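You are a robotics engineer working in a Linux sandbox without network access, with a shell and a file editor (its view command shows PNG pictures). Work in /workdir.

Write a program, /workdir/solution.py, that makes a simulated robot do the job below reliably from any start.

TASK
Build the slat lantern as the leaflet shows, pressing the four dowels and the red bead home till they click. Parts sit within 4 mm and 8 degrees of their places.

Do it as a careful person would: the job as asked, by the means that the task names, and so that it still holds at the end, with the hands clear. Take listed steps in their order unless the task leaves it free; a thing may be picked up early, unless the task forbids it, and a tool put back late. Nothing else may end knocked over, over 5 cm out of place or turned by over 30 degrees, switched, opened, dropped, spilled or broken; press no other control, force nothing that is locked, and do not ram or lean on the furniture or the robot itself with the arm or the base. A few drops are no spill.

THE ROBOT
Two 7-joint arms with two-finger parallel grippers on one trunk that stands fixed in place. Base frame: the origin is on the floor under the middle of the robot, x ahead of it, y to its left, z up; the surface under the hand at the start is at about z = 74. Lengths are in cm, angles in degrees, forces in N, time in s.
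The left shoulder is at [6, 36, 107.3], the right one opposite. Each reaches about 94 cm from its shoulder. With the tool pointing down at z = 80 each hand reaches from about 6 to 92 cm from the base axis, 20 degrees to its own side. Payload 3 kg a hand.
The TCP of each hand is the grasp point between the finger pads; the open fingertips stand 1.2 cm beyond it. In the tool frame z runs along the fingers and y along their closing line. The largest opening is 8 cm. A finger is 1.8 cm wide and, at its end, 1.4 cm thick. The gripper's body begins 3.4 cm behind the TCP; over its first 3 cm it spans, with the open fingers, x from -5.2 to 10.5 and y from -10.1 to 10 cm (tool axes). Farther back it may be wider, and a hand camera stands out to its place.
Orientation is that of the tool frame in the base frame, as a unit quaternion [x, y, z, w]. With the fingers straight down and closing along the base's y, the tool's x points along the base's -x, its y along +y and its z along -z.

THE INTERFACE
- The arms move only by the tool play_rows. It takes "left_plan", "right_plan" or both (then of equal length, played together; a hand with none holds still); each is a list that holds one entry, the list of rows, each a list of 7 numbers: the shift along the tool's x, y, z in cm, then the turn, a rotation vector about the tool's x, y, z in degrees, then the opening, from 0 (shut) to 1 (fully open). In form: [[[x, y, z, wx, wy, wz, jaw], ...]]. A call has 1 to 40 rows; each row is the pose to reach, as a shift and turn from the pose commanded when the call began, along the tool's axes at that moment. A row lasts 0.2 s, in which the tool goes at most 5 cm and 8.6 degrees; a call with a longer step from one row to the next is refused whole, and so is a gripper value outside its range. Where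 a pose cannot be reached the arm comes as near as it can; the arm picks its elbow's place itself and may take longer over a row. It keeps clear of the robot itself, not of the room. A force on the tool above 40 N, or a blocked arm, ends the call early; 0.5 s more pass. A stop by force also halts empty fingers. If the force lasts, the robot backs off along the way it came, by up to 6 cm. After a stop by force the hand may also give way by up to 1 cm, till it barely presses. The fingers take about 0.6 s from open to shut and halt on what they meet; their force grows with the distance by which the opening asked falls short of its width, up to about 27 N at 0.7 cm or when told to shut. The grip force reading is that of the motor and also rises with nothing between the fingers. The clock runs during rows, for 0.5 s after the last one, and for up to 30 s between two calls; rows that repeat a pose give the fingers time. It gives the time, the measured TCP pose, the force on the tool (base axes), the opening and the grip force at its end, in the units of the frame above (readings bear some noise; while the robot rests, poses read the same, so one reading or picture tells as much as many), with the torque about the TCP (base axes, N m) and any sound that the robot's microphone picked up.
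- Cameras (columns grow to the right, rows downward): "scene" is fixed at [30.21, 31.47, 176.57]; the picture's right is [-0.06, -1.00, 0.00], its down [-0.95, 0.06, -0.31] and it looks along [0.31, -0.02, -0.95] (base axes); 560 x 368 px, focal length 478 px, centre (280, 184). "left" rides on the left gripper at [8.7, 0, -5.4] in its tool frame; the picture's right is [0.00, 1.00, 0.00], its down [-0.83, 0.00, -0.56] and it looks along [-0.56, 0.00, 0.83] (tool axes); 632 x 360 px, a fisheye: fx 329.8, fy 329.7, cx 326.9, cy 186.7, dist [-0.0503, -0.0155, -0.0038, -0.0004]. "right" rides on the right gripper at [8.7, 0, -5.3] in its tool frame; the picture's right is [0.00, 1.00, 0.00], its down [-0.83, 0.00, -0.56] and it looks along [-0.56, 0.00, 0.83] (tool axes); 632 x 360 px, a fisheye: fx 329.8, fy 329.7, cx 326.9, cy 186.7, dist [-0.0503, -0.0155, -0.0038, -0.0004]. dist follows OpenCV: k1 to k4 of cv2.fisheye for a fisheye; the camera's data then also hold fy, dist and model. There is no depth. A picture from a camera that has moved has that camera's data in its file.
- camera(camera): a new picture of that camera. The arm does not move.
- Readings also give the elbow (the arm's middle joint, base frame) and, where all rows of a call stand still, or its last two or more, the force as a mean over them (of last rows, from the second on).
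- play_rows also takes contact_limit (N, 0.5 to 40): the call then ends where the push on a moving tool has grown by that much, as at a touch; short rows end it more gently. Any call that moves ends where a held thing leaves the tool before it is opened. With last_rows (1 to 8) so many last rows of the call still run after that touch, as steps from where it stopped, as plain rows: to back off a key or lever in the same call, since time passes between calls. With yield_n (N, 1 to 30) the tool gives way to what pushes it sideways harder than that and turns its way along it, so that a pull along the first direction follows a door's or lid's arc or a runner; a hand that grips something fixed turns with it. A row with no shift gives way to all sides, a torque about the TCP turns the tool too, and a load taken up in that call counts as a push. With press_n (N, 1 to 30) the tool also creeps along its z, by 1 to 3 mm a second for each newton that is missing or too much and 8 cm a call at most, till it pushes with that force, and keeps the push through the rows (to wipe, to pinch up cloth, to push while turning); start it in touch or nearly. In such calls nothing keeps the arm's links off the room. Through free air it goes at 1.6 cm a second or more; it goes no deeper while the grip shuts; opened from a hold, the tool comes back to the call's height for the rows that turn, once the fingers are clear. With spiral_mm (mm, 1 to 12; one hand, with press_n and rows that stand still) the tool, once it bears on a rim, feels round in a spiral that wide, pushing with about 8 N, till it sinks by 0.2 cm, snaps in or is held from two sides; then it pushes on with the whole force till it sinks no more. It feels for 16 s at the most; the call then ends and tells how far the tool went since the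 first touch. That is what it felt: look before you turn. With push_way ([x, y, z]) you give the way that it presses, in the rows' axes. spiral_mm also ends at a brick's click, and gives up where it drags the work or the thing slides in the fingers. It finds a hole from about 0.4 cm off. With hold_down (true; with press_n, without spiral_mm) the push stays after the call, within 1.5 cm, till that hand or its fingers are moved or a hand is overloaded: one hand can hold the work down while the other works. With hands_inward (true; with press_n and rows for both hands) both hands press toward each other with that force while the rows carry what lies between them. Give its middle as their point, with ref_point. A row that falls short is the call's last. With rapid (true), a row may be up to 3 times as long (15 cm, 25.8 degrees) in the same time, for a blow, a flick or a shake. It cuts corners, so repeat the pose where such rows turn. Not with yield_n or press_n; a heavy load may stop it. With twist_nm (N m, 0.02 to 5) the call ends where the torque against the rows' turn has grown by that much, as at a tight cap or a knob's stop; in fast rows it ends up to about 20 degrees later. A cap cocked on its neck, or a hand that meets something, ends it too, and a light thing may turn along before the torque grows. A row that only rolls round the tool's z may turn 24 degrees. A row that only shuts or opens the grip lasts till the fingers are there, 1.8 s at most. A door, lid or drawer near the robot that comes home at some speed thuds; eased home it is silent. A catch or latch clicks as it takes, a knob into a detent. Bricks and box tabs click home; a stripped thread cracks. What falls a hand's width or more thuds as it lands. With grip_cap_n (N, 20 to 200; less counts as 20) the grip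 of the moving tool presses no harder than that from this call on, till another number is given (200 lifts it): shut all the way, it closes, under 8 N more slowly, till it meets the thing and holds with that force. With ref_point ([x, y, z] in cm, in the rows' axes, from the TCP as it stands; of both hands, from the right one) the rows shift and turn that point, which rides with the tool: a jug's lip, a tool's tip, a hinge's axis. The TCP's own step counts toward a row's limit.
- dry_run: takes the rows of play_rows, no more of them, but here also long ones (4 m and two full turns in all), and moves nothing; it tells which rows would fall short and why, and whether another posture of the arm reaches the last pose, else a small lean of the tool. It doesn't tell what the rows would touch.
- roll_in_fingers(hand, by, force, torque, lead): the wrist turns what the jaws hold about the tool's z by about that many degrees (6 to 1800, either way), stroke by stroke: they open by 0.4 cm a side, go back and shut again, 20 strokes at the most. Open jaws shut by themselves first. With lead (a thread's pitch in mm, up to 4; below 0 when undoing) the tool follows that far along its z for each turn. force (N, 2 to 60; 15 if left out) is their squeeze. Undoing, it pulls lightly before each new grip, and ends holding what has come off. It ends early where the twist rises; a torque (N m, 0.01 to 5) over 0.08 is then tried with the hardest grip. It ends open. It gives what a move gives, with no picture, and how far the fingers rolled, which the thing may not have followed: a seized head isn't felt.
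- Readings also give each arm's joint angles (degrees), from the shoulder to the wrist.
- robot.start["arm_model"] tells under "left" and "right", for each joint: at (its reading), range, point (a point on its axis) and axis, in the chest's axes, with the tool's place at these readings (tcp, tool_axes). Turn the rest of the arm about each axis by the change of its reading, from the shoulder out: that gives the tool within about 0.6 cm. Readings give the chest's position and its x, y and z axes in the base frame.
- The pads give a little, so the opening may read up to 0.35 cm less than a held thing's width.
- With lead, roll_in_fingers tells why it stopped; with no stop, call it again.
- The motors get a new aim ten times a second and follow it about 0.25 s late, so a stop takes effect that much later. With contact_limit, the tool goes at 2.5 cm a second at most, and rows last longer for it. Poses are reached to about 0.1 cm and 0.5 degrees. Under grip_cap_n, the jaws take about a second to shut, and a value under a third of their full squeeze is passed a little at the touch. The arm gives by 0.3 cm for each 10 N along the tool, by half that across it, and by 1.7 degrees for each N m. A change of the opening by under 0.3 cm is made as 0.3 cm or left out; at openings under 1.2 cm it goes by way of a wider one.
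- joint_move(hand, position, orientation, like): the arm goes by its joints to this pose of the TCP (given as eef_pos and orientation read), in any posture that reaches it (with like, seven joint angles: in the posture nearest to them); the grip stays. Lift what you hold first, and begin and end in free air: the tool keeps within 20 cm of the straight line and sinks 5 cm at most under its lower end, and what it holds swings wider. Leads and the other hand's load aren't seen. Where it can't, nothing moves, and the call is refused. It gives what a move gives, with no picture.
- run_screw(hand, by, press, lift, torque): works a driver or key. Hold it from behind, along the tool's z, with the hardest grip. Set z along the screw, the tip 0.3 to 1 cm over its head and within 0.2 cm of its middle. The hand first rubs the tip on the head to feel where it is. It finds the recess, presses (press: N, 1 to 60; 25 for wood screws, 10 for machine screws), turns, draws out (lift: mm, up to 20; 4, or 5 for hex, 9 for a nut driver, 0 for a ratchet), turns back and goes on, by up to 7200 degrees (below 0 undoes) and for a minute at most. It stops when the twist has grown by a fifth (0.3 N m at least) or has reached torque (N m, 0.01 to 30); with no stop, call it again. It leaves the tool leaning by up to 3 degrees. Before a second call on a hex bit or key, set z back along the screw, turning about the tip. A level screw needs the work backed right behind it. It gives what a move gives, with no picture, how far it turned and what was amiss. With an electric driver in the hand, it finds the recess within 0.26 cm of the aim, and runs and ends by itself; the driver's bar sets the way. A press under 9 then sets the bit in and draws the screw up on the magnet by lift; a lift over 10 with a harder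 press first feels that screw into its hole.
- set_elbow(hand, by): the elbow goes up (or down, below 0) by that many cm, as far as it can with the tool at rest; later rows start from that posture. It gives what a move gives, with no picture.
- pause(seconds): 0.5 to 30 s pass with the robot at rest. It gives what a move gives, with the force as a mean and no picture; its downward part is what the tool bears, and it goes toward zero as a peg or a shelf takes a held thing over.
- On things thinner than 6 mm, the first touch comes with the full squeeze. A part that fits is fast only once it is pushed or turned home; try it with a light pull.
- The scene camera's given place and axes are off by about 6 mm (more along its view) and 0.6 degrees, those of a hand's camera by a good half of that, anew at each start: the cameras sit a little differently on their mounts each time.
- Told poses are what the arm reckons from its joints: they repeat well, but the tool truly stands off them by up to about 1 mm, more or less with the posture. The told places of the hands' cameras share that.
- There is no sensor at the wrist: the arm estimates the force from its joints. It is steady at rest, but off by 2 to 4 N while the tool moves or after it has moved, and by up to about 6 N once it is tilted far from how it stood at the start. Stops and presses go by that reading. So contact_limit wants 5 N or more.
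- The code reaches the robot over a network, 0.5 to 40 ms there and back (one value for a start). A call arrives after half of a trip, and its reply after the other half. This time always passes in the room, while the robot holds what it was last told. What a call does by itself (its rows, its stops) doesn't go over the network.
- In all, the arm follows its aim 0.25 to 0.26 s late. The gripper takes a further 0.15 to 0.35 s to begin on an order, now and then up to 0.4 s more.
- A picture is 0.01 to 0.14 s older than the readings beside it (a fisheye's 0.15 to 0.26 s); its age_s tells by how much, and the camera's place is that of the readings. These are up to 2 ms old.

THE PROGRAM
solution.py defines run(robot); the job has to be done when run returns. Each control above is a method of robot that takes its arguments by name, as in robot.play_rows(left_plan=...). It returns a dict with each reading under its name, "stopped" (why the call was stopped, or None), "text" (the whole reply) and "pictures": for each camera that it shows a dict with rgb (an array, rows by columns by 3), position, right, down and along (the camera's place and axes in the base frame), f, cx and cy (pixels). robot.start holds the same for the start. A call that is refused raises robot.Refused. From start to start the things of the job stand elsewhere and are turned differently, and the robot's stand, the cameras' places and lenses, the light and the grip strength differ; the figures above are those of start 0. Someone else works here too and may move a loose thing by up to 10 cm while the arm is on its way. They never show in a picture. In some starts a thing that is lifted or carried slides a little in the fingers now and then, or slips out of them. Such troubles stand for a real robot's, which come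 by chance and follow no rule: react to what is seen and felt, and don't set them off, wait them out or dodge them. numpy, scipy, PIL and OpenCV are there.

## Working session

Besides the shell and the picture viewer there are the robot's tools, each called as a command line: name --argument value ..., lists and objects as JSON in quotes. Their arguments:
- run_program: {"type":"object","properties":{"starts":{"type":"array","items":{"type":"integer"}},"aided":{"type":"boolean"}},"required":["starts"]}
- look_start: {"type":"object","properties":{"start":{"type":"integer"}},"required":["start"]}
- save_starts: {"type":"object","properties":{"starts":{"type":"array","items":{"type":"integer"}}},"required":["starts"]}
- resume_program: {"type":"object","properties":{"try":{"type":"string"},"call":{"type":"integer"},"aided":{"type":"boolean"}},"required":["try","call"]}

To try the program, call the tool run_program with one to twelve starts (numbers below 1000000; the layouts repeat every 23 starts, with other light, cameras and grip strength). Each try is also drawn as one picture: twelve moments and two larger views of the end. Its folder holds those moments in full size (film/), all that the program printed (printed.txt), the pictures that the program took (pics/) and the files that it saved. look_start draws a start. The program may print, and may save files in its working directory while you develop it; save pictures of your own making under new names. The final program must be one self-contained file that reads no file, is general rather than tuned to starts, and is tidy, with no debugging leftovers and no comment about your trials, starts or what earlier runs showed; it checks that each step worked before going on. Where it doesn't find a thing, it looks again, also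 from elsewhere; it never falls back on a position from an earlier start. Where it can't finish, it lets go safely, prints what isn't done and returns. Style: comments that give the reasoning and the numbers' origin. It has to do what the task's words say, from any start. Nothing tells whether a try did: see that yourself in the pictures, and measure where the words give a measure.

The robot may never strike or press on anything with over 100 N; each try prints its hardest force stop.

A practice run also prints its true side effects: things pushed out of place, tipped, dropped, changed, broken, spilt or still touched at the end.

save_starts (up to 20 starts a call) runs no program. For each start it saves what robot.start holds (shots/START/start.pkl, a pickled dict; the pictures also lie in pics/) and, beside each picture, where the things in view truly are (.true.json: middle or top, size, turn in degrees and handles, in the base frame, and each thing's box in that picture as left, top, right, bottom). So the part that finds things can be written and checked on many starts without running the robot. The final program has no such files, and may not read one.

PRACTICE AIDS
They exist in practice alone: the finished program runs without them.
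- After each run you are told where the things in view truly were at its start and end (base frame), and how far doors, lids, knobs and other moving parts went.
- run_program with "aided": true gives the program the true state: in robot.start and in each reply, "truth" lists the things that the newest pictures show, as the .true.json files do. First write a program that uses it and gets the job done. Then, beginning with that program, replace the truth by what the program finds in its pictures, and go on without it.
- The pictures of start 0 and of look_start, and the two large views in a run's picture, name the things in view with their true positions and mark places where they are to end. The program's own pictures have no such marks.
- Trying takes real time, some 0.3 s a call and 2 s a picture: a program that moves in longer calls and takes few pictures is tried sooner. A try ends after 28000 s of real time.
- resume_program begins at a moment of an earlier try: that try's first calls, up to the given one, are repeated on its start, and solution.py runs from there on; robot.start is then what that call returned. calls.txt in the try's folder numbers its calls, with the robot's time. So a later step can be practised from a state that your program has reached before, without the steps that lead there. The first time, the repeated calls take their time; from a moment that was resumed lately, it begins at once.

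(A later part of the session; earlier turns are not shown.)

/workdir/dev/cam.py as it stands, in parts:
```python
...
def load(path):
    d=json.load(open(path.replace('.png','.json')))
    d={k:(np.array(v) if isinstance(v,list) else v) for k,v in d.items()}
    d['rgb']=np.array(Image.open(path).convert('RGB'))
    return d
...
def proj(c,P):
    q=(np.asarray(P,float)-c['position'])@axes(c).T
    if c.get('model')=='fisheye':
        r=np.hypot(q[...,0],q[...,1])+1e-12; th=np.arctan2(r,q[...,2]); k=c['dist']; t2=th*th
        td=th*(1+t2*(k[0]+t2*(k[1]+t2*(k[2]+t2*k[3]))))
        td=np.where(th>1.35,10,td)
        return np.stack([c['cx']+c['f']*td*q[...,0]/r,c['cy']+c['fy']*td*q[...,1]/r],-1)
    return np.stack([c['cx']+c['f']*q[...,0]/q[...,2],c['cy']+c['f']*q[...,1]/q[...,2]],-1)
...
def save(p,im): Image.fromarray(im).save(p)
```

run_program --starts '[23,25,26,27,29,30,32,33,36,37,38,42]'

```text
start 23: the program ran to its end; ended at 34 s after 24 calls; force stops 0; side effects: none; picture: runs/007_start23/film.png
truly, at the start (base frame, cm): lantern base middle [73.5, 26.0, 75.5], turned -90.0 degrees; battery tea light middle [88.0, -1.6, 75.7], turned -119.0 degrees; cut bottle shade middle [63.9, 11.6, 77.3], turned -73.0 degrees; red slat middle [60.8, 49.5, 74.7], turned 13.0 degrees; red slat middle [76.1, 58.6, 74.7], turned 0.0 degrees; orange slat middle [74.1, 37.6, 74.7], turned -176.0 degrees; orange slat middle [74.2, 42.0, 74.7], turned 4.0 degrees; yellow slat middle [62.1, 58.1, 74.7], turned 9.0 degrees; yellow slat middle [73.7, 47.7, 74.7], turned 0.0 degrees; green slat middle [55.4, 30.2, 74.7], turned -97.0 degrees; green slat middle [85.3, 51.8, 74.7], turned -8.0 degrees; blue slat middle [61.8, 39.6, 74.7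], turned 79.0 degrees; blue slat middle [55.2, 13.7, 74.7], turned 97.0 degrees; lantern roof middle [66.8, -2.6, 75.8], turned -39.0 degrees; dowel middle [79.5, 9.5, 79.5], turned 180.0 degrees; dowel middle [79.5, 5.5, 79.5], turned 180.0 degrees
truly, at the end (base frame, cm): lantern base middle [73.5, 26.0, 75.5], turned -90.0 degrees; battery tea light middle [88.0, -1.6, 75.7], turned -119.0 degrees; cut bottle shade middle [63.9, 11.6, 77.3], turned -73.0 degrees; red slat middle [60.8, 49.5, 74.7], turned 13.0 degrees; red slat middle [76.1, 58.6, 74.7], turned 0.0 degrees; orange slat middle [74.1, 37.6, 74.7], turned -176.0 degrees; orange slat middle [74.2, 42.0, 74.7], turned 4.0 degrees; yellow slat middle [62.1, 58.1, 74.7], turned 9.0 degrees; yellow slat middle [73.7, 47.7, 74.7], turned 0.0 degrees; green slat middle [55.4, 30.2, 74.7], turned -97.0 degrees; green slat middle [85.3, 51.8, 74.7], turned -8.0 degrees; blue slat middle [61.8, 39.6, 74.7], turned 79.0 degrees; blue slat middle [55.2, 13.7, 74.7], turned 97.0 degrees; lantern roof middle [66.8, -2.6, 75.8], turned -39.0 degrees; dowel middle [79.5, 9.5, 79.5], turned 180.0 degrees; dowel middle [79.5, 5.5, 79.5], turned 180.0 degrees

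start 25: the program ran to its end; ended at 33 s after 24 calls; force stops 0; side effects: none; picture: runs/007_start25/film.png
truly, at the start (base frame, cm): lantern base middle [74.4, 18.0, 75.5], turned -87.0 degrees; battery tea light middle [78.3, 6.6, 75.7], turned 106.0 degrees; cut bottle shade middle [65.7, 2.0, 77.3], turned -141.0 degrees; red slat middle [53.6, 44.1, 74.7], turned -88.0 degrees; red slat middle [69.6, 43.1, 74.7], turned -9.0 degrees; orange slat middle [62.1, 28.9, 74.7], turned 3.0 degrees; orange slat middle [76.0, 32.5, 74.7], turned 0.0 degrees; yellow slat middle [63.8, 48.1, 74.7], turned -5.0 degrees; yellow slat middle [71.7, 36.8, 74.7], turned 9.0 degrees; green slat middle [60.7, 13.9, 74.7], turned 77.0 degrees; green slat middle [83.9, 42.7, 74.7], turned 173.0 degrees; blue slat middle [61.5, 32.5, 74.7], turned 0.0 degrees; blue slat middle [75.9, 28.9, 74.7], turned -3.0 degrees; lantern roof middle [63.6, -12.9, 75.8], turned 4.0 degrees; dowel middle [79.5, -0.5, 79.5], turned -180.0 degrees; dowel middle [79.5, -4.5, 79.5], turned -180.0 degrees
truly, at the end (base frame, cm): lantern base middle [74.4, 18.0, 75.5], turned -87.0 degrees; battery tea light middle [78.3, 6.6, 75.7], turned 106.0 degrees; cut bottle shade middle [65.7, 2.0, 77.3], turned -141.0 degrees; red slat middle [53.6, 44.1, 74.7], turned -88.0 degrees; red slat middle [69.6, 43.1, 74.7], turned -9.0 degrees; orange slat middle [62.1, 28.9, 74.7], turned 3.0 degrees; orange slat middle [76.0, 32.5, 74.7], turned 0.0 degrees; yellow slat middle [63.8, 48.1, 74.7], turned -5.0 degrees; yellow slat middle [71.7, 36.8, 74.7], turned 9.0 degrees; green slat middle [60.7, 13.9, 74.7], turned 77.0 degrees; green slat middle [83.9, 42.7, 74.7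], turned 173.0 degrees; blue slat middle [61.5, 32.5, 74.7], turned 0.0 degrees; blue slat middle [75.9, 28.9, 74.7], turned -3.0 degrees; lantern roof middle [63.6, -12.9, 75.8], turned 4.0 degrees; dowel middle [79.5, -0.5, 79.5], turned -180.0 degrees; dowel middle [79.5, -4.5, 79.5], turned -180.0 degrees

start 26: the program ran to its end; ended at 33 s after 24 calls; force stops 0; side effects: none; picture: runs/007_start26/film.png
truly, at the start (base frame, cm): lantern base middle [74.1, 16.6, 75.5], turned -95.0 degrees; battery tea light middle [59.4, 0.9, 75.7], turned 90.0 degrees; cut bottle shade middle [58.6, 9.8, 77.3], turned -83.0 degrees; red slat middle [59.5, 41.9, 74.7], turned 9.0 degrees; red slat middle [59.9, 18.7, 74.7], turned 179.0 degrees; orange slat middle [59.5, 28.9, 74.7], turned 0.0 degrees; orange slat middle [74.7, 32.6, 74.7], turned 16.0 degrees; yellow slat middle [59.9, 47.8, 74.7], turned -6.0 degrees; yellow slat middle [77.8, 48.3, 74.7], turned 25.0 degrees; green slat middle [59.4, 37.4, 74.7], turned -4.0 degrees; green slat middle [75.6, 39.9, 74.7], turned 20.0 degrees; blue slat middle [60.9, 33.0, 74.7], turned 0.0 degrees; blue slat middle [75.6, 27.0, 74.7], turned -8.0 degrees; lantern roof middle [66.8, -9.7, 75.8], turned -13.0 degrees; dowel middle [79.5, -0.5, 79.5], turned -180.0 degrees; dowel middle [79.5, -4.5, 79.5], turned -180.0 degrees
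truly, at the end (base frame, cm): lantern base middle [74.1, 16.6, 75.5], turned -95.0 degrees; battery tea light middle [59.4, 0.9, 75.7], turned 90.0 degrees; cut bottle shade middle [58.6, 9.8, 77.3], turned -83.0 degrees; red slat middle [59.5, 41.9, 74.7], turned 9.0 degrees; red slat middle [59.9, 18.7, 74.7], turned 179.0 degrees; orange slat middle [59.5, 28.9, 74.7], turned 0.0 degrees; orange slat middle [74.7, 32.6, 74.7], turned 16.0 degrees; yellow slat middle [59.9, 47.8, 74.7], turned -6.0 degrees; yellow slat middle [77.8, 48.3, 74.7], turned 25.0 degrees; green slat middle [59.4, 37.4, 74.7], turned -4.0 degrees; green slat middle [75.6, 39.9, 74.7], turned 20.0 degrees; blue slat middle [60.9, 33.0, 74.7], turned 0.0 degrees; blue slat middle [75.6, 27.0, 74.7], turned -8.0 degrees; lantern roof middle [66.8, -9.7, 75.8], turned -13.0 degrees; dowel middle [79.5, -0.5, 79.5], turned -180.0 degrees; dowel middle [79.5, -4.5, 79.5], turned -180.0 degrees

start 27: the program ran to its end; ended at 33 s after 24 calls; force stops 0; side effects: none; picture: runs/007_start27/film.png
truly, at the start (base frame, cm): lantern base middle [74.0, 16.8, 75.5], turned 175.0 degrees; battery tea light middle [73.1, 3.7, 75.7], turned -118.0 degrees; cut bottle shade middle [60.5, 9.8, 77.3], turned -110.0 degrees; red slat middle [61.2, 43.0, 74.7], turned -3.0 degrees; red slat middle [82.1, 47.7, 74.7], turned 3.0 degrees; orange slat middle [58.4, 19.0, 74.7], turned -20.0 degrees; orange slat middle [75.8, 31.4, 74.7], turned -3.0 degrees; yellow slat middle [60.7, 48.0, 74.7], turned 0.0 degrees; yellow slat middle [75.7, 36.2, 74.7], turned 6.0 degrees; green slat middle [67.2, 34.1, 74.7], turned 88.0 degrees; green slat middle [84.8, 43.0,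 74.7], turned 7.0 degrees; blue slat middle [58.9, 29.2, 74.7], turned 13.0 degrees; blue slat middle [76.0, 27.5, 74.7], turned 0.0 degrees; lantern roof middle [91.9, -18.0, 75.8], turned 74.0 degrees; dowel middle [79.5, -0.5, 79.5], turned 180.0 degrees; dowel middle [79.5, -4.5, 79.5], turned 180.0 degrees
truly, at the end (base frame, cm): lantern base middle [74.0, 16.8, 75.5], turned 175.0 degrees; battery tea light middle [73.1, 3.7, 75.7], turned -118.0 degrees; cut bottle shade middle [60.5, 9.8, 77.3], turned -110.0 degrees; red slat middle [61.2, 43.0, 74.7], turned -3.0 degrees; red slat middle [82.1, 47.7, 74.7], turned 3.0 degrees; orange slat middle [58.4, 19.0, 74.7], turned -20.0 degrees; orange slat middle [75.8, 31.4, 74.7], turned -3.0 degrees; yellow slat middle [60.7, 48.0, 74.7], turned 0.0 degrees; yellow slat middle [75.7, 36.2, 74.7], turned 6.0 degrees; green slat middle [67.2, 34.1, 74.7], turned 88.0 degrees; green slat middle [84.8, 43.0, 74.7], turned 7.0 degrees; blue slat middle [58.9, 29.2, 74.7], turned 13.0 degrees; blue slat middle [76.0, 27.5, 74.7], turned 0.0 degrees; lantern roof middle [91.9, -18.0, 75.8], turned 74.0 degrees; dowel middle [79.5, -0.5, 79.5], turned 180.0 degrees; dowel middle [79.5, -4.5, 79.5], turned 180.0 degrees

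start 29: the program ran to its end; ended at 32 s after 24 calls; force stops 0; side effects: none; picture: runs/007_start29/film.png
truly, at the start (base frame, cm): lantern base middle [73.5, 16.0, 75.5], turned -90.0 degrees; battery tea light middle [77.3, -18.3, 75.7], turned 108.0 degrees; cut bottle shade middle [90.4, -14.3, 77.3], turned -7.0 degrees; red slat middle [60.2, 43.4, 74.7], turned -2.0 degrees; red slat middle [80.3, 46.4, 74.7], turned 4.0 degrees; orange slat middle [59.5, 18.2, 74.7], turned 175.0 degrees; orange slat middle [75.8, 31.0, 74.7], turned 11.0 degrees; yellow slat middle [61.0, 48.2, 74.7], turned -1.0 degrees; yellow slat middle [75.1, 38.6, 74.7], turned -4.0 degrees; green slat middle [60.6, 38.7, 74.7], turned -5.0 degrees; green slat middle [75.6, 42.4, 74.7], turned 1.0 degrees; blue slat middle [61.1, 33.1, 74.7], turned -6.0 degrees; blue slat middle [74.7, 2.3, 74.7], turned 88.0 degrees; lantern roof middle [64.3, -11.1, 75.8], turned 82.0 degrees; dowel middle [79.5, -0.5, 79.5], turned 180.0 degrees; dowel middle [79.5, -4.5, 79.5], turned 180.0 degrees
truly, at the end (base frame, cm): lantern base middle [73.5, 16.0, 75.5], turned -90.0 degrees; battery tea light middle [77.3, -18.3, 75.7], turned 108.0 degrees; cut bottle shade middle [90.4, -14.3, 77.3], turned -7.0 degrees; red slat middle [60.2, 43.4, 74.7], turned -2.0 degrees; red slat middle [80.3, 46.4, 74.7], turned 4.0 degrees; orange slat middle [59.5, 18.2, 74.7], turned 175.0 degrees; orange slat middle [75.8, 31.0, 74.7], turned 11.0 degrees; yellow slat middle [61.0, 48.2, 74.7], turned -1.0 degrees; yellow slat middle [75.1, 38.6, 74.7], turned -4.0 degrees; green slat middle [60.6, 38.7, 74.7], turned -5.0 degrees; green slat middle [75.6, 42.4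, 74.7], turned 1.0 degrees; blue slat middle [61.1, 33.1, 74.7], turned -6.0 degrees; blue slat middle [74.7, 2.3, 74.7], turned 88.0 degrees; lantern roof middle [64.3, -11.1, 75.8], turned 82.0 degrees; dowel middle [79.5, -0.5, 79.5], turned 180.0 degrees; dowel middle [79.5, -4.5, 79.5], turned 180.0 degrees

start 30: the program ran to its end; ended at 34 s after 24 calls; force stops 0; side effects: none; picture: runs/007_start30/film.png
truly, at the start (base frame, cm): lantern base middle [73.6, 15.9, 75.5], turned -85.0 degrees; battery tea light middle [68.7, -2.3, 75.7], turned -152.0 degrees; cut bottle shade middle [61.5, 5.4, 77.3], turned -85.0 degrees; red slat middle [62.2, 19.4, 74.7], turned 91.0 degrees; red slat middle [82.8, 47.2, 74.7], turned -3.0 degrees; orange slat middle [57.2, 20.5, 74.7], turned 105.0 degrees; orange slat middle [75.3, 30.0, 74.7], turned 31.0 degrees; yellow slat middle [62.4, 42.2, 74.7], turned 13.0 degrees; yellow slat middle [76.0, 37.5, 74.7], turned 0.0 degrees; green slat middle [62.6, 37.1, 74.7], turned 2.0 degrees; green slat middle [76.0, 41.6, 74.7], turned -5.0 degrees; blue slat middle [62.7, 30.5, 74.7], turned 8.0 degrees; blue slat middle [74.3, 5.2, 74.7], turned 7.0 degrees; lantern roof middle [64.6, -12.5, 75.8], turned -92.0 degrees; dowel middle [79.5, -0.5, 79.5], turned 180.0 degrees; dowel middle [79.5, -4.5, 79.5], turned 180.0 degrees
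truly, at the end (base frame, cm): lantern base middle [73.6, 15.9, 75.5], turned -85.0 degrees; battery tea light middle [68.7, -2.3, 75.7], turned -152.0 degrees; cut bottle shade middle [61.5, 5.4, 77.3], turned -85.0 degrees; red slat middle [62.2, 19.4, 74.7], turned 91.0 degrees; red slat middle [82.8, 47.2, 74.7], turned -3.0 degrees; orange slat middle [57.2, 20.5, 74.7], turned 105.0 degrees; orange slat middle [75.3, 30.0, 74.7], turned 31.0 degrees; yellow slat middle [62.4, 42.2, 74.7], turned 13.0 degrees; yellow slat middle [76.0, 37.5, 74.7], turned 0.0 degrees; green slat middle [62.6, 37.1, 74.7], turned 2.0 degrees; green slat middle [76.0, 41.6, 74.7], turned -5.0 degrees; blue slat middle [62.7, 30.5, 74.7], turned 8.0 degrees; blue slat middle [74.3, 5.2, 74.7], turned 7.0 degrees; lantern roof middle [64.6, -12.5, 75.8], turned -92.0 degrees; dowel middle [79.5, -0.5, 79.5], turned 180.0 degrees; dowel middle [79.5, -4.5, 79.5], turned 180.0 degrees

start 32: the program ran to its end; ended at 34 s after 24 calls; force stops 0; side effects: none; picture: runs/007_start32/film.png
truly, at the start (base frame, cm): lantern base middle [74.8, 14.6, 75.5], turned -89.0 degrees; battery tea light middle [73.4, -2.5, 75.7], turned 155.0 degrees; cut bottle shade middle [55.1, 21.6, 77.3], turned -91.0 degrees; red slat middle [60.4, 38.3, 74.7], turned 155.0 degrees; red slat middle [74.6, 47.9, 74.7], turned 1.0 degrees; orange slat middle [62.7, 28.3, 74.7], turned -5.0 degrees; orange slat middle [74.8, 32.7, 74.7], turned 3.0 degrees; yellow slat middle [60.0, 44.2, 74.7], turned 0.0 degrees; yellow slat middle [76.0, 37.5, 74.7], turned 0.0 degrees; green slat middle [60.7, 5.5, 74.7], turned 8.0 degrees; green slat middle [89.3, 42.8, 74.7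], turned 168.0 degrees; blue slat middle [61.7, 32.6, 74.7], turned 2.0 degrees; blue slat middle [72.5, 24.0, 74.7], turned -3.0 degrees; lantern roof middle [63.9, -14.9, 75.8], turned -93.0 degrees; dowel middle [79.5, -0.5, 79.5], turned -180.0 degrees; dowel middle [79.5, -4.5, 79.5], turned -180.0 degrees
truly, at the end (base frame, cm): lantern base middle [74.8, 14.6, 75.5], turned -89.0 degrees; battery tea light middle [73.4, -2.5, 75.7], turned 155.0 degrees; cut bottle shade middle [55.1, 21.6, 77.3], turned -91.0 degrees; red slat middle [60.4, 38.3, 74.7], turned 155.0 degrees; red slat middle [74.6, 47.9, 74.7], turned 1.0 degrees; orange slat middle [62.7, 28.3, 74.7], turned -5.0 degrees; orange slat middle [74.8, 32.7, 74.7], turned 3.0 degrees; yellow slat middle [60.0, 44.2, 74.7], turned 0.0 degrees; yellow slat middle [76.0, 37.5, 74.7], turned 0.0 degrees; green slat middle [60.7, 5.5, 74.7], turned 8.0 degrees; green slat middle [89.3, 42.8, 74.7], turned 168.0 degrees; blue slat middle [61.7, 32.6, 74.7], turned 2.0 degrees; blue slat middle [72.5, 24.0, 74.7], turned -3.0 degrees; lantern roof middle [63.9, -14.9, 75.8], turned -93.0 degrees; dowel middle [79.5, -0.5, 79.5], turned -180.0 degrees; dowel middle [79.5, -4.5, 79.5], turned -180.0 degrees

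start 33: the program ran to its end; ended at 32 s after 24 calls; force stops 0; side effects: none; picture: runs/007_start33/film.png
truly, at the start (base frame, cm): lantern base middle [73.6, 13.9, 75.5], turned -82.0 degrees; battery tea light middle [72.6, -9.3, 75.7], turned -150.0 degrees; cut bottle shade middle [66.7, 0.8, 77.3], turned 167.0 degrees; red slat middle [61.4, 43.5, 74.7], turned 3.0 degrees; red slat middle [76.5, 45.5, 74.7], turned 93.0 degrees; orange slat middle [58.9, 16.8, 74.7], turned 101.0 degrees; orange slat middle [75.6, 32.1, 74.7], turned -11.0 degrees; yellow slat middle [63.6, 49.1, 74.7], turned 3.0 degrees; yellow slat middle [76.0, 37.5, 74.7], turned 0.0 degrees; green slat middle [59.8, 37.0, 74.7], turned -8.0 degrees; green slat middle [84.9, 44.6, 74.7], turned -86.0 degrees; blue slat middle [62.1, 31.8, 74.7], turned -5.0 degrees; blue slat middle [70.2, 25.1, 74.7], turned -16.0 degrees; lantern roof middle [60.3, -11.1, 75.8], turned -168.0 degrees; dowel middle [79.5, -0.5, 79.5], turned -180.0 degrees; dowel middle [79.5, -4.5, 79.5], turned -180.0 degrees
truly, at the end (base frame, cm): lantern base middle [73.6, 13.9, 75.5], turned -82.0 degrees; battery tea light middle [72.6, -9.3, 75.7], turned -150.0 degrees; cut bottle shade middle [66.7, 0.8, 77.3], turned 167.0 degrees; red slat middle [61.4, 43.5, 74.7], turned 3.0 degrees; red slat middle [76.5, 45.5, 74.7], turned 93.0 degrees; orange slat middle [58.9, 16.8, 74.7], turned 101.0 degrees; orange slat middle [75.6, 32.1, 74.7], turned -11.0 degrees; yellow slat middle [63.6, 49.1, 74.7], turned 3.0 degrees; yellow slat middle [76.0, 37.5, 74.7], turned 0.0 degrees; green slat middle [59.8, 37.0, 74.7], turned -8.0 degrees; green slat middle [84.9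, 44.6, 74.7], turned -86.0 degrees; blue slat middle [62.1, 31.8, 74.7], turned -5.0 degrees; blue slat middle [70.2, 25.1, 74.7], turned -16.0 degrees; lantern roof middle [60.3, -11.1, 75.8], turned -168.0 degrees; dowel middle [79.5, -0.5, 79.5], turned -180.0 degrees; dowel middle [79.5, -4.5, 79.5], turned -180.0 degrees

start 36: the program ran to its end; ended at 33 s after 24 calls; force stops 0; side effects: none; picture: runs/007_start36/film.png
truly, at the start (base frame, cm): lantern base middle [72.4, 16.3, 75.5], turned -18.0 degrees; battery tea light middle [70.4, -0.4, 75.7], turned -95.0 degrees; cut bottle shade middle [61.8, 0.9, 77.3], turned -156.0 degrees; red slat middle [65.5, 42.6, 74.7], turned 165.0 degrees; red slat middle [76.2, 47.8, 74.7], turned 2.0 degrees; orange slat middle [58.0, 20.8, 74.7], turned -120.0 degrees; orange slat middle [75.7, 32.4, 74.7], turned -1.0 degrees; yellow slat middle [59.6, 48.3, 74.7], turned -8.0 degrees; yellow slat middle [75.6, 36.8, 74.7], turned -9.0 degrees; green slat middle [60.8, 37.1, 74.7], turned -9.0 degrees; green slat middle [87.8, 45.2, 74.7], turned 85.0 degrees; blue slat middle [60.7, 32.4, 74.7], turned -3.0 degrees; blue slat middle [73.7, 27.9, 74.7], turned -9.0 degrees; lantern roof middle [66.3, -12.8, 75.8], turned 25.0 degrees; dowel middle [79.5, -0.5, 79.5], turned -180.0 degrees; dowel middle [79.5, -4.5, 79.5], turned -180.0 degrees
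truly, at the end (base frame, cm): lantern base middle [72.4, 16.3, 75.5], turned -18.0 degrees; battery tea light middle [70.4, -0.4, 75.7], turned -95.0 degrees; cut bottle shade middle [61.8, 0.9, 77.3], turned -156.0 degrees; red slat middle [65.5, 42.6, 74.7], turned 165.0 degrees; red slat middle [76.2, 47.8, 74.7], turned 2.0 degrees; orange slat middle [58.0, 20.8, 74.7], turned -120.0 degrees; orange slat middle [75.7, 32.4, 74.7], turned -1.0 degrees; yellow slat middle [59.6, 48.3, 74.7], turned -8.0 degrees; yellow slat middle [75.6, 36.8, 74.7], turned -9.0 degrees; green slat middle [60.8, 37.1, 74.7], turned -9.0 degrees; green slat middle [87.8, 45.2, 74.7], turned 85.0 degrees; blue slat middle [60.7, 32.4, 74.7], turned -3.0 degrees; blue slat middle [73.7, 27.9, 74.7], turned -9.0 degrees; lantern roof middle [66.3, -12.8, 75.8], turned 25.0 degrees; dowel middle [79.5, -0.5, 79.5], turned -180.0 degrees; dowel middle [79.5, -4.5, 79.5], turned -180.0 degrees

start 37: the program ran to its end; ended at 33 s after 24 calls; force stops 0; side effects: none; picture: runs/007_start37/film.png
truly, at the start (base frame, cm): lantern base middle [73.1, 14.3, 75.5], turned -89.0 degrees; battery tea light middle [60.8, 18.0, 75.7], turned -23.0 degrees; cut bottle shade middle [72.6, 1.0, 77.3], turned -127.0 degrees; red slat middle [60.5, 42.9, 74.7], turned 3.0 degrees; red slat middle [74.0, 44.8, 74.7], turned -130.0 degrees; orange slat middle [59.6, 28.4, 74.7], turned 4.0 degrees; orange slat middle [75.1, 32.6, 74.7], turned 11.0 degrees; yellow slat middle [62.5, 47.7, 74.7], turned -10.0 degrees; yellow slat middle [76.0, 37.5, 74.7], turned 0.0 degrees; green slat middle [59.9, 36.4, 74.7], turned 4.0 degrees; green slat middle [83.6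, 45.7, 74.7], turned -78.0 degrees; blue slat middle [61.5, 32.5, 74.7], turned 0.0 degrees; blue slat middle [75.7, 25.2, 74.7], turned -3.0 degrees; lantern roof middle [63.7, -13.5, 75.8], turned 89.0 degrees; dowel middle [79.5, -0.5, 79.5], turned 180.0 degrees; dowel middle [79.5, -4.5, 79.5], turned 180.0 degrees
truly, at the end (base frame, cm): lantern base middle [73.1, 14.3, 75.5], turned -89.0 degrees; battery tea light middle [60.8, 18.0, 75.7], turned -23.0 degrees; cut bottle shade middle [72.6, 1.0, 77.3], turned -127.0 degrees; red slat middle [60.5, 42.9, 74.7], turned 3.0 degrees; red slat middle [74.0, 44.8, 74.7], turned -130.0 degrees; orange slat middle [59.6, 28.4, 74.7], turned 4.0 degrees; orange slat middle [75.1, 32.6, 74.7], turned 11.0 degrees; yellow slat middle [62.5, 47.7, 74.7], turned -10.0 degrees; yellow slat middle [76.0, 37.5, 74.7], turned 0.0 degrees; green slat middle [59.9, 36.4, 74.7], turned 4.0 degrees; green slat middle [83.6, 45.7, 74.7], turned -78.0 degrees; blue slat middle [61.5, 32.5, 74.7], turned 0.0 degrees; blue slat middle [75.7, 25.2, 74.7], turned -3.0 degrees; lantern roof middle [63.7, -13.5, 75.8], turned 89.0 degrees; dowel middle [79.5, -0.5, 79.5], turned 180.0 degrees; dowel middle [79.5, -4.5, 79.5], turned 180.0 degrees

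start 38: the program ran to its end; ended at 33 s after 24 calls; force stops 0; side effects: none; picture: runs/007_start38/film.png
truly, at the start (base frame, cm): lantern base middle [74.9, 13.7, 75.5], turned -88.0 degrees; battery tea light middle [79.3, 25.8, 75.7], turned -95.0 degrees; cut bottle shade middle [62.3, 6.3, 77.3], turned 64.0 degrees; red slat middle [64.4, 43.6, 74.7], turned 6.0 degrees; red slat middle [77.4, 48.1, 74.7], turned 5.0 degrees; orange slat middle [64.0, 27.1, 74.7], turned 4.0 degrees; orange slat middle [76.0, 32.5, 74.7], turned 0.0 degrees; yellow slat middle [63.4, 48.0, 74.7], turned 4.0 degrees; yellow slat middle [75.6, 38.6, 74.7], turned -10.0 degrees; green slat middle [59.0, 37.1, 74.7], turned 0.0 degrees; green slat middle [80.7, 42.9, 74.7], turned -180.0 degrees; blue slat middle [60.6, 32.6, 74.7], turned -9.0 degrees; blue slat middle [60.8, 20.7, 74.7], turned 11.0 degrees; lantern roof middle [67.3, -8.6, 75.8], turned -16.0 degrees; dowel middle [79.5, -0.5, 79.5], turned -180.0 degrees; dowel middle [79.5, -4.5, 79.5], turned -180.0 degrees
truly, at the end (base frame, cm): lantern base middle [74.9, 13.7, 75.5], turned -88.0 degrees; battery tea light middle [79.3, 25.8, 75.7], turned -95.0 degrees; cut bottle shade middle [62.3, 6.3, 77.3], turned 64.0 degrees; red slat middle [64.4, 43.6, 74.7], turned 6.0 degrees; red slat middle [77.4, 48.1, 74.7], turned 5.0 degrees; orange slat middle [64.0, 27.1, 74.7], turned 4.0 degrees; orange slat middle [76.0, 32.5, 74.7], turned 0.0 degrees; yellow slat middle [63.4, 48.0, 74.7], turned 4.0 degrees; yellow slat middle [75.6, 38.6, 74.7], turned -10.0 degrees; green slat middle [59.0, 37.1, 74.7], turned 0.0 degrees; green slat middle [80.7, 42.9, 74.7],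 turned -180.0 degrees; blue slat middle [60.6, 32.6, 74.7], turned -9.0 degrees; blue slat middle [60.8, 20.7, 74.7], turned 11.0 degrees; lantern roof middle [67.3, -8.6, 75.8], turned -16.0 degrees; dowel middle [79.5, -0.5, 79.5], turned -180.0 degrees; dowel middle [79.5, -4.5, 79.5], turned -180.0 degrees

start 42: the program ran to its end; ended at 33 s after 24 calls; force stops 0; side effects: none; picture: runs/007_start42/film.png
truly, at the start (base frame, cm): lantern base middle [74.3, 17.5, 75.5], turned 98.0 degrees; battery tea light middle [83.9, -19.4, 75.7], turned -113.0 degrees; cut bottle shade middle [57.1, 4.7, 77.3], turned -90.0 degrees; red slat middle [64.4, 27.3, 74.7], turned 92.0 degrees; red slat middle [74.3, 46.5, 74.7], turned -172.0 degrees; orange slat middle [57.1, 19.4, 74.7], turned -112.0 degrees; orange slat middle [73.7, 32.3, 74.7], turned 1.0 degrees; yellow slat middle [60.5, 48.0, 74.7], turned -9.0 degrees; yellow slat middle [75.7, 37.2, 74.7], turned 4.0 degrees; green slat middle [62.3, 38.1, 74.7], turned -15.0 degrees; green slat middle [77.2, 42.1, 74.7], turned -4.0 degrees; blue slat middle [64.1, 5.8, 74.7], turned 90.0 degrees; blue slat middle [74.1, 28.0, 74.7], turned 7.0 degrees; lantern roof middle [65.2, -12.6, 75.8], turned 82.0 degrees; dowel middle [79.5, -0.5, 79.5], turned 180.0 degrees; dowel middle [79.5, -4.5, 79.5], turned 180.0 degrees
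truly, at the end (base frame, cm): lantern base middle [74.3, 17.5, 75.5], turned 98.0 degrees; battery tea light middle [83.9, -19.4, 75.7], turned -113.0 degrees; cut bottle shade middle [57.1, 4.7, 77.3], turned -90.0 degrees; red slat middle [64.4, 27.3, 74.7], turned 92.0 degrees; red slat middle [74.3, 46.5, 74.7], turned -172.0 degrees; orange slat middle [57.1, 19.4, 74.7], turned -112.0 degrees; orange slat middle [73.7, 32.3, 74.7], turned 1.0 degrees; yellow slat middle [60.5, 48.0, 74.7], turned -9.0 degrees; yellow slat middle [75.7, 37.2, 74.7], turned 4.0 degrees; green slat middle [62.3, 38.1, 74.7], turned -15.0 degrees; green slat middle [77.2, 42.1, 74.7], turned -4.0 degrees; blue slat middle [64.1, 5.8, 74.7], turned 90.0 degrees; blue slat middle [74.1, 28.0, 74.7], turned 7.0 degrees; lantern roof middle [65.2, -12.6, 75.8], turned 82.0 degrees; dowel middle [79.5, -0.5, 79.5], turned 180.0 degrees; dowel middle [79.5, -4.5, 79.5], turned 180.0 degrees
```

```bash
cd /workdir
python3 - <<'E'
import sys,glob; sys.path.insert(0,'dev')
from PIL import Image
fs=sorted(glob.glob('runs/007_start23/pics/*.png'))[3:]
fs+= [sorted(glob.glob('runs/007_start27/pics/*.png'))[-3]]
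W=Image.new('RGB',(632*3,360*4))
for k,f in enumerate(fs): W.paste(Image.open(f).rotate(180),((k%3)*632,(k//3)*360))
W.resize((1600,1215)).save('v/a.png'); print([f[-13:] for f in fs])
E
```

```text
['/004_left.png', '/006_left.png', '/008_left.png', '/011_left.png', '/013_left.png', '/016_left.png', '/018_left.png', '022_right.png', '024_right.png', '027_right.png', '029_right.png', '024_right.png']
```

View /workdir/v/a.png

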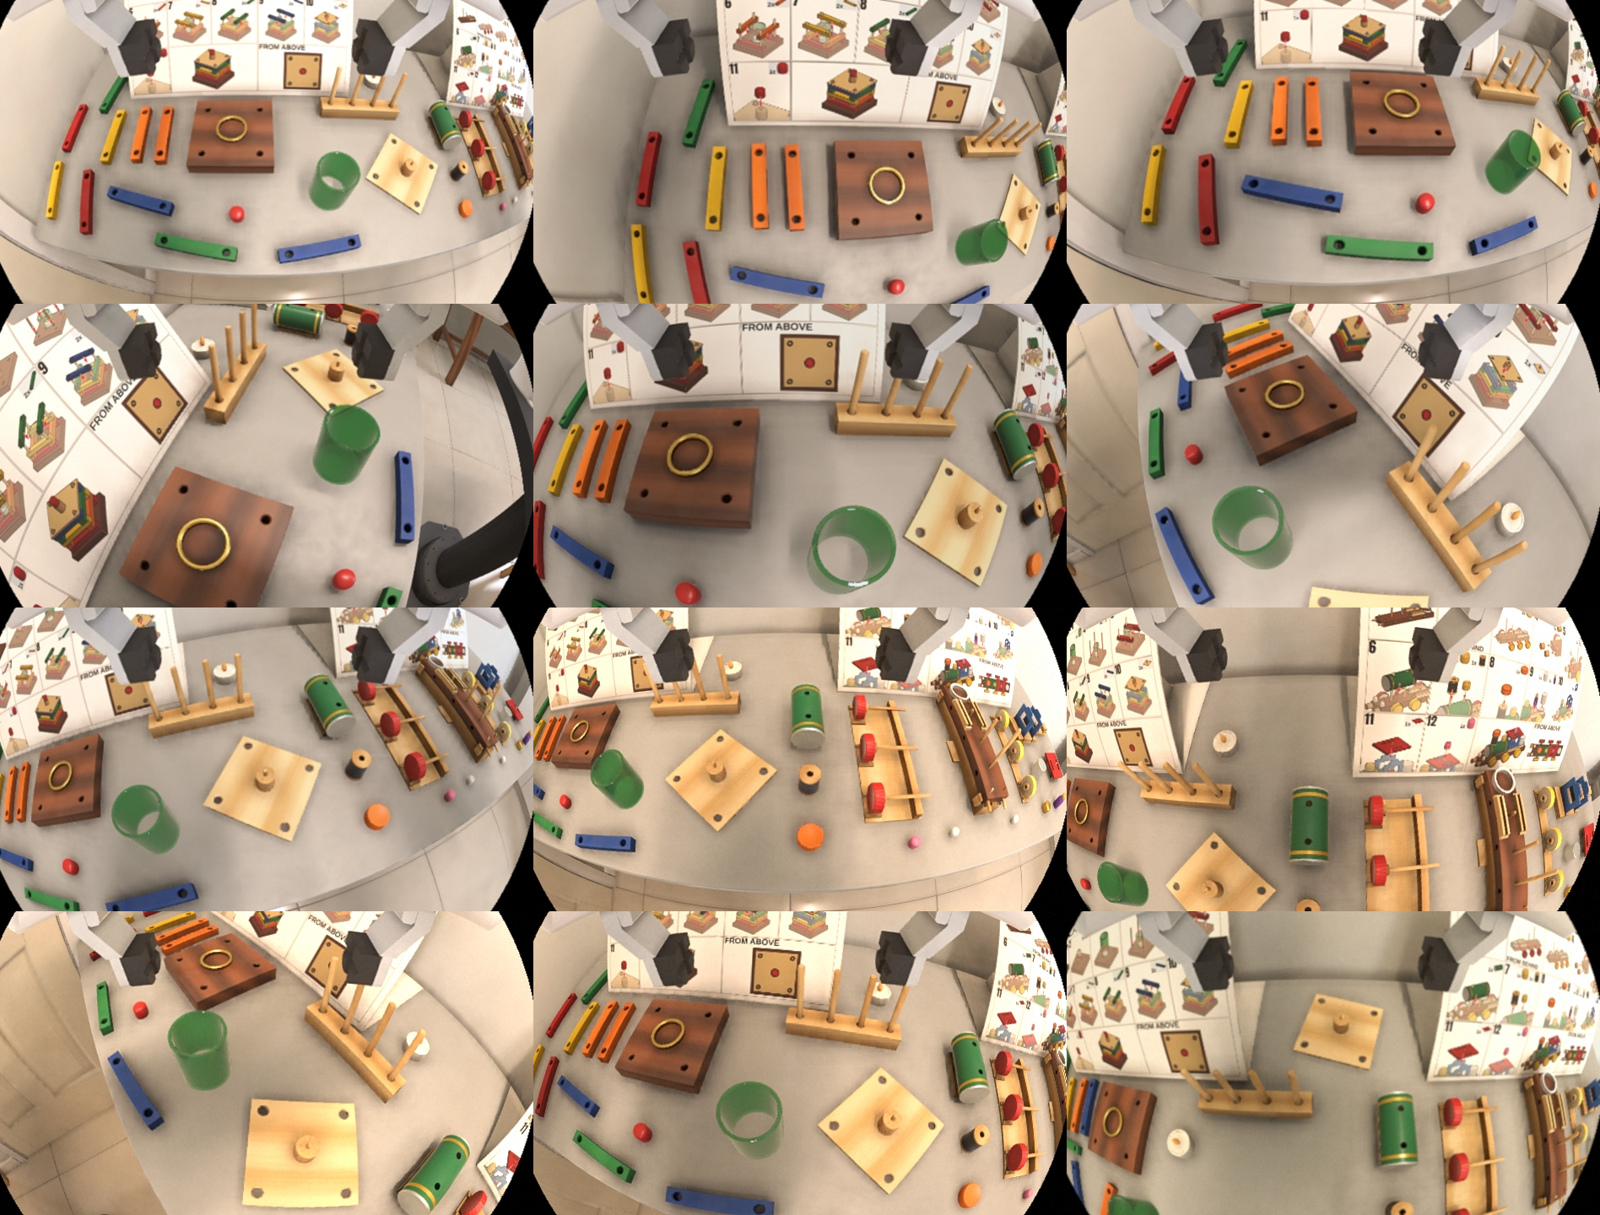

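```bash
cd /workdir; cat > dev/data.py <<'E'
import json,glob,sys
sys.path.insert(0,'/workdir/dev')
import numpy as np
from cam import load
def truth(start):
    d={}
    for c in ['scene','left','right']:
        for t in json.load(open(f'/workdir/shots/{start%23}/pics/000_{c}.true.json'))['things']:
            d[(t['name'],tuple(t['centre']))]=t
    return list(d.values())
def offset(start): return {0:10,22:10,20:5}.get(start%23,0)
SURV=[23,25,26,27,29,30,32,33,36,37,38,42]
def pics(run,side='*',first=False):
    fs=sorted(f for f in glob.glob(f'/workdir/runs/{run}/pics/*_{side}.png') if 'scene' not in f and (first or '/000_' not in f))
    out=[]
    for f in fs:
        c=load(f);c['file']=f;c['side']='left' if 'left' in f[-9:] else 'right';out.append(c)
    return out
E
cat > /tmp/t.py <<'E'
import sys; sys.path.insert(0,'dev')
from cam import *; from data import *
S={}
sets=[(s,pics(f'007_start{s}')) for s in SURV]+[(s,[load(f'shots/{s}/pics/000_{c}.png') for c in('left','right')]) for s in range(23)]
W=[]
for s,P in sets:
    T=truth(s);o=offset(s)
    for c in P:
        im=cv2.GaussianBlur(c['rgb'],(0,0),0.7).astype(float)
        def samp(X):
            u=proj(c,X);ok=(u[:,0]>60)&(u[:,0]<590)&(u[:,1]>2)&(u[:,1]<265);u=u[ok].round().astype(int);return im[u[:,1],u[:,0]]
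        g=np.mgrid[54:82:1.,-20:50:1.].reshape(2,-1).T+[0,o]
        t=samp(np.c_[g,np.full(len(g),74)])
        if len(t)<100: continue
        sat=1-t.min(1)/t.max(1).clip(1);t=t[(sat<0.33)&(t.max(1)<250)]
        if len(t)<50: print('clip',s);continue
        w=np.median(t/t[:,1:2],0);W.append([*w,np.median(t[:,1])])
        for th in T:
            n=th['name'];x,y,_=th['centre'];a=np.radians(th['yaw']);d=np.array([np.cos(a),np.sin(a),0]);e=np.array([-d[1],d[0],0])
            if 'slat' in n: X=[np.array([x,y,75.45])+d*k for k in(-2,0,2)]
            elif 'base' in n: X=[np.array([x,y,76.5])+d*k+e*l for k,l in((4.5,0),(-4.5,0),(0,4.5),(0,-4.5),(2,4),(2,-4),(4,2),(4,-2))]
            elif 'roof' in n: X=[np.array([x,y,74.5])+d*k+e*l for k,l in((4,0),(-4,0),(0,4),(0,-4),(2,4),(2,-4))]
            elif 'shade' in n: X=[np.array([x,y,77.3])]
            elif 'tea' in n: X=[np.array([x-1,y,75.8])]
            else: X=[np.array([x,y,78.])]
            if np.linalg.norm(X[0]-c['position'])>42: continue
            for p in samp(np.array(X)):
                q=p/w;h=cv2.cvtColor((q/255).astype(np.float32)[None,None],cv2.COLOR_RGB2HSV)[0,0]
                S.setdefault(n,[]).append([(h[0]+60)%360-60,h[1],q.max()/W[-1][3],p.max()])
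W=np.array(W);print('white',np.percentile(W,[0,5,50,95,100],axis=0).T)
for n,v in S.items():
    v=np.array(v);print(n,len(v));
    print('   '+' | '.join(' '.join(f'{x:.2f}' for x in r) for r in np.percentile(v,[2,10,50,90,98],axis=0).T))
E
python3 /tmp/t.py
```

```text
white [[  1.067   1.077   1.114   1.17    1.226]
 [  1.      1.      1.      1.      1.   ]
 [  0.812   0.828   0.853   0.899   0.915]
 [116.    131.    159.    188.15  200.   ]]
cut bottle shade 99
   28.77 64.34 128.02 228.90 263.94 | 0.00 0.01 0.03 0.44 0.47 | 0.48 0.58 0.88 1.12 1.22 | 81.76 94.00 146.00 186.60 206.16
green slat 289
   129.89 131.42 133.01 134.58 135.29 | 0.41 0.45 0.50 0.54 0.55 | 0.61 0.65 0.80 0.89 0.94 | 91.00 102.00 126.00 153.00 165.48
blue slat 504
   222.69 223.24 224.38 225.59 226.38 | 0.30 0.51 0.57 0.62 0.63 | 0.64 0.71 0.87 0.97 1.07 | 80.00 90.00 115.00 143.00 154.00
lantern base 644
   15.67 16.84 18.58 19.99 21.07 | 0.31 0.35 0.44 0.50 0.52 | 0.56 0.61 0.75 0.90 0.98 | 90.86 102.00 132.00 164.70 182.00
red slat 236
   -0.18 0.17 1.16 1.88 2.49 | 0.57 0.61 0.68 0.72 0.74 | 0.77 0.81 1.00 1.13 1.27 | 132.00 146.00 180.00 213.50 255.00
orange slat 466
   21.31 21.92 23.40 25.99 29.22 | 0.55 0.65 0.74 0.80 0.82 | 0.91 1.01 1.25 1.38 1.48 | 148.90 176.50 223.50 254.00 255.00
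yellow slat 202
   45.51 45.90 46.81 50.62 57.38 | 0.59 0.74 0.79 0.82 0.84 | 1.07 1.11 1.27 1.36 1.39 | 179.00 196.10 231.00 254.00 255.00
dowel 162
   30.01 32.25 34.44 35.91 36.52 | 0.13 0.27 0.42 0.48 0.50 | 0.80 0.89 1.01 1.19 1.30 | 126.00 137.00 172.50 206.90 226.12
lantern roof 345
   36.12 37.08 41.26 64.72 90.54 | 0.16 0.19 0.28 0.35 0.38 | 1.20 1.26 1.40 1.55 1.62 | 179.00 209.40 240.00 255.00 255.00
battery tea light 76
   30.72 34.28 78.12 191.98 204.02 | 0.02 0.03 0.06 0.14 0.29 | 1.17 1.25 1.47 1.61 1.73 | 192.00 208.00 240.50 255.00 255.00
```

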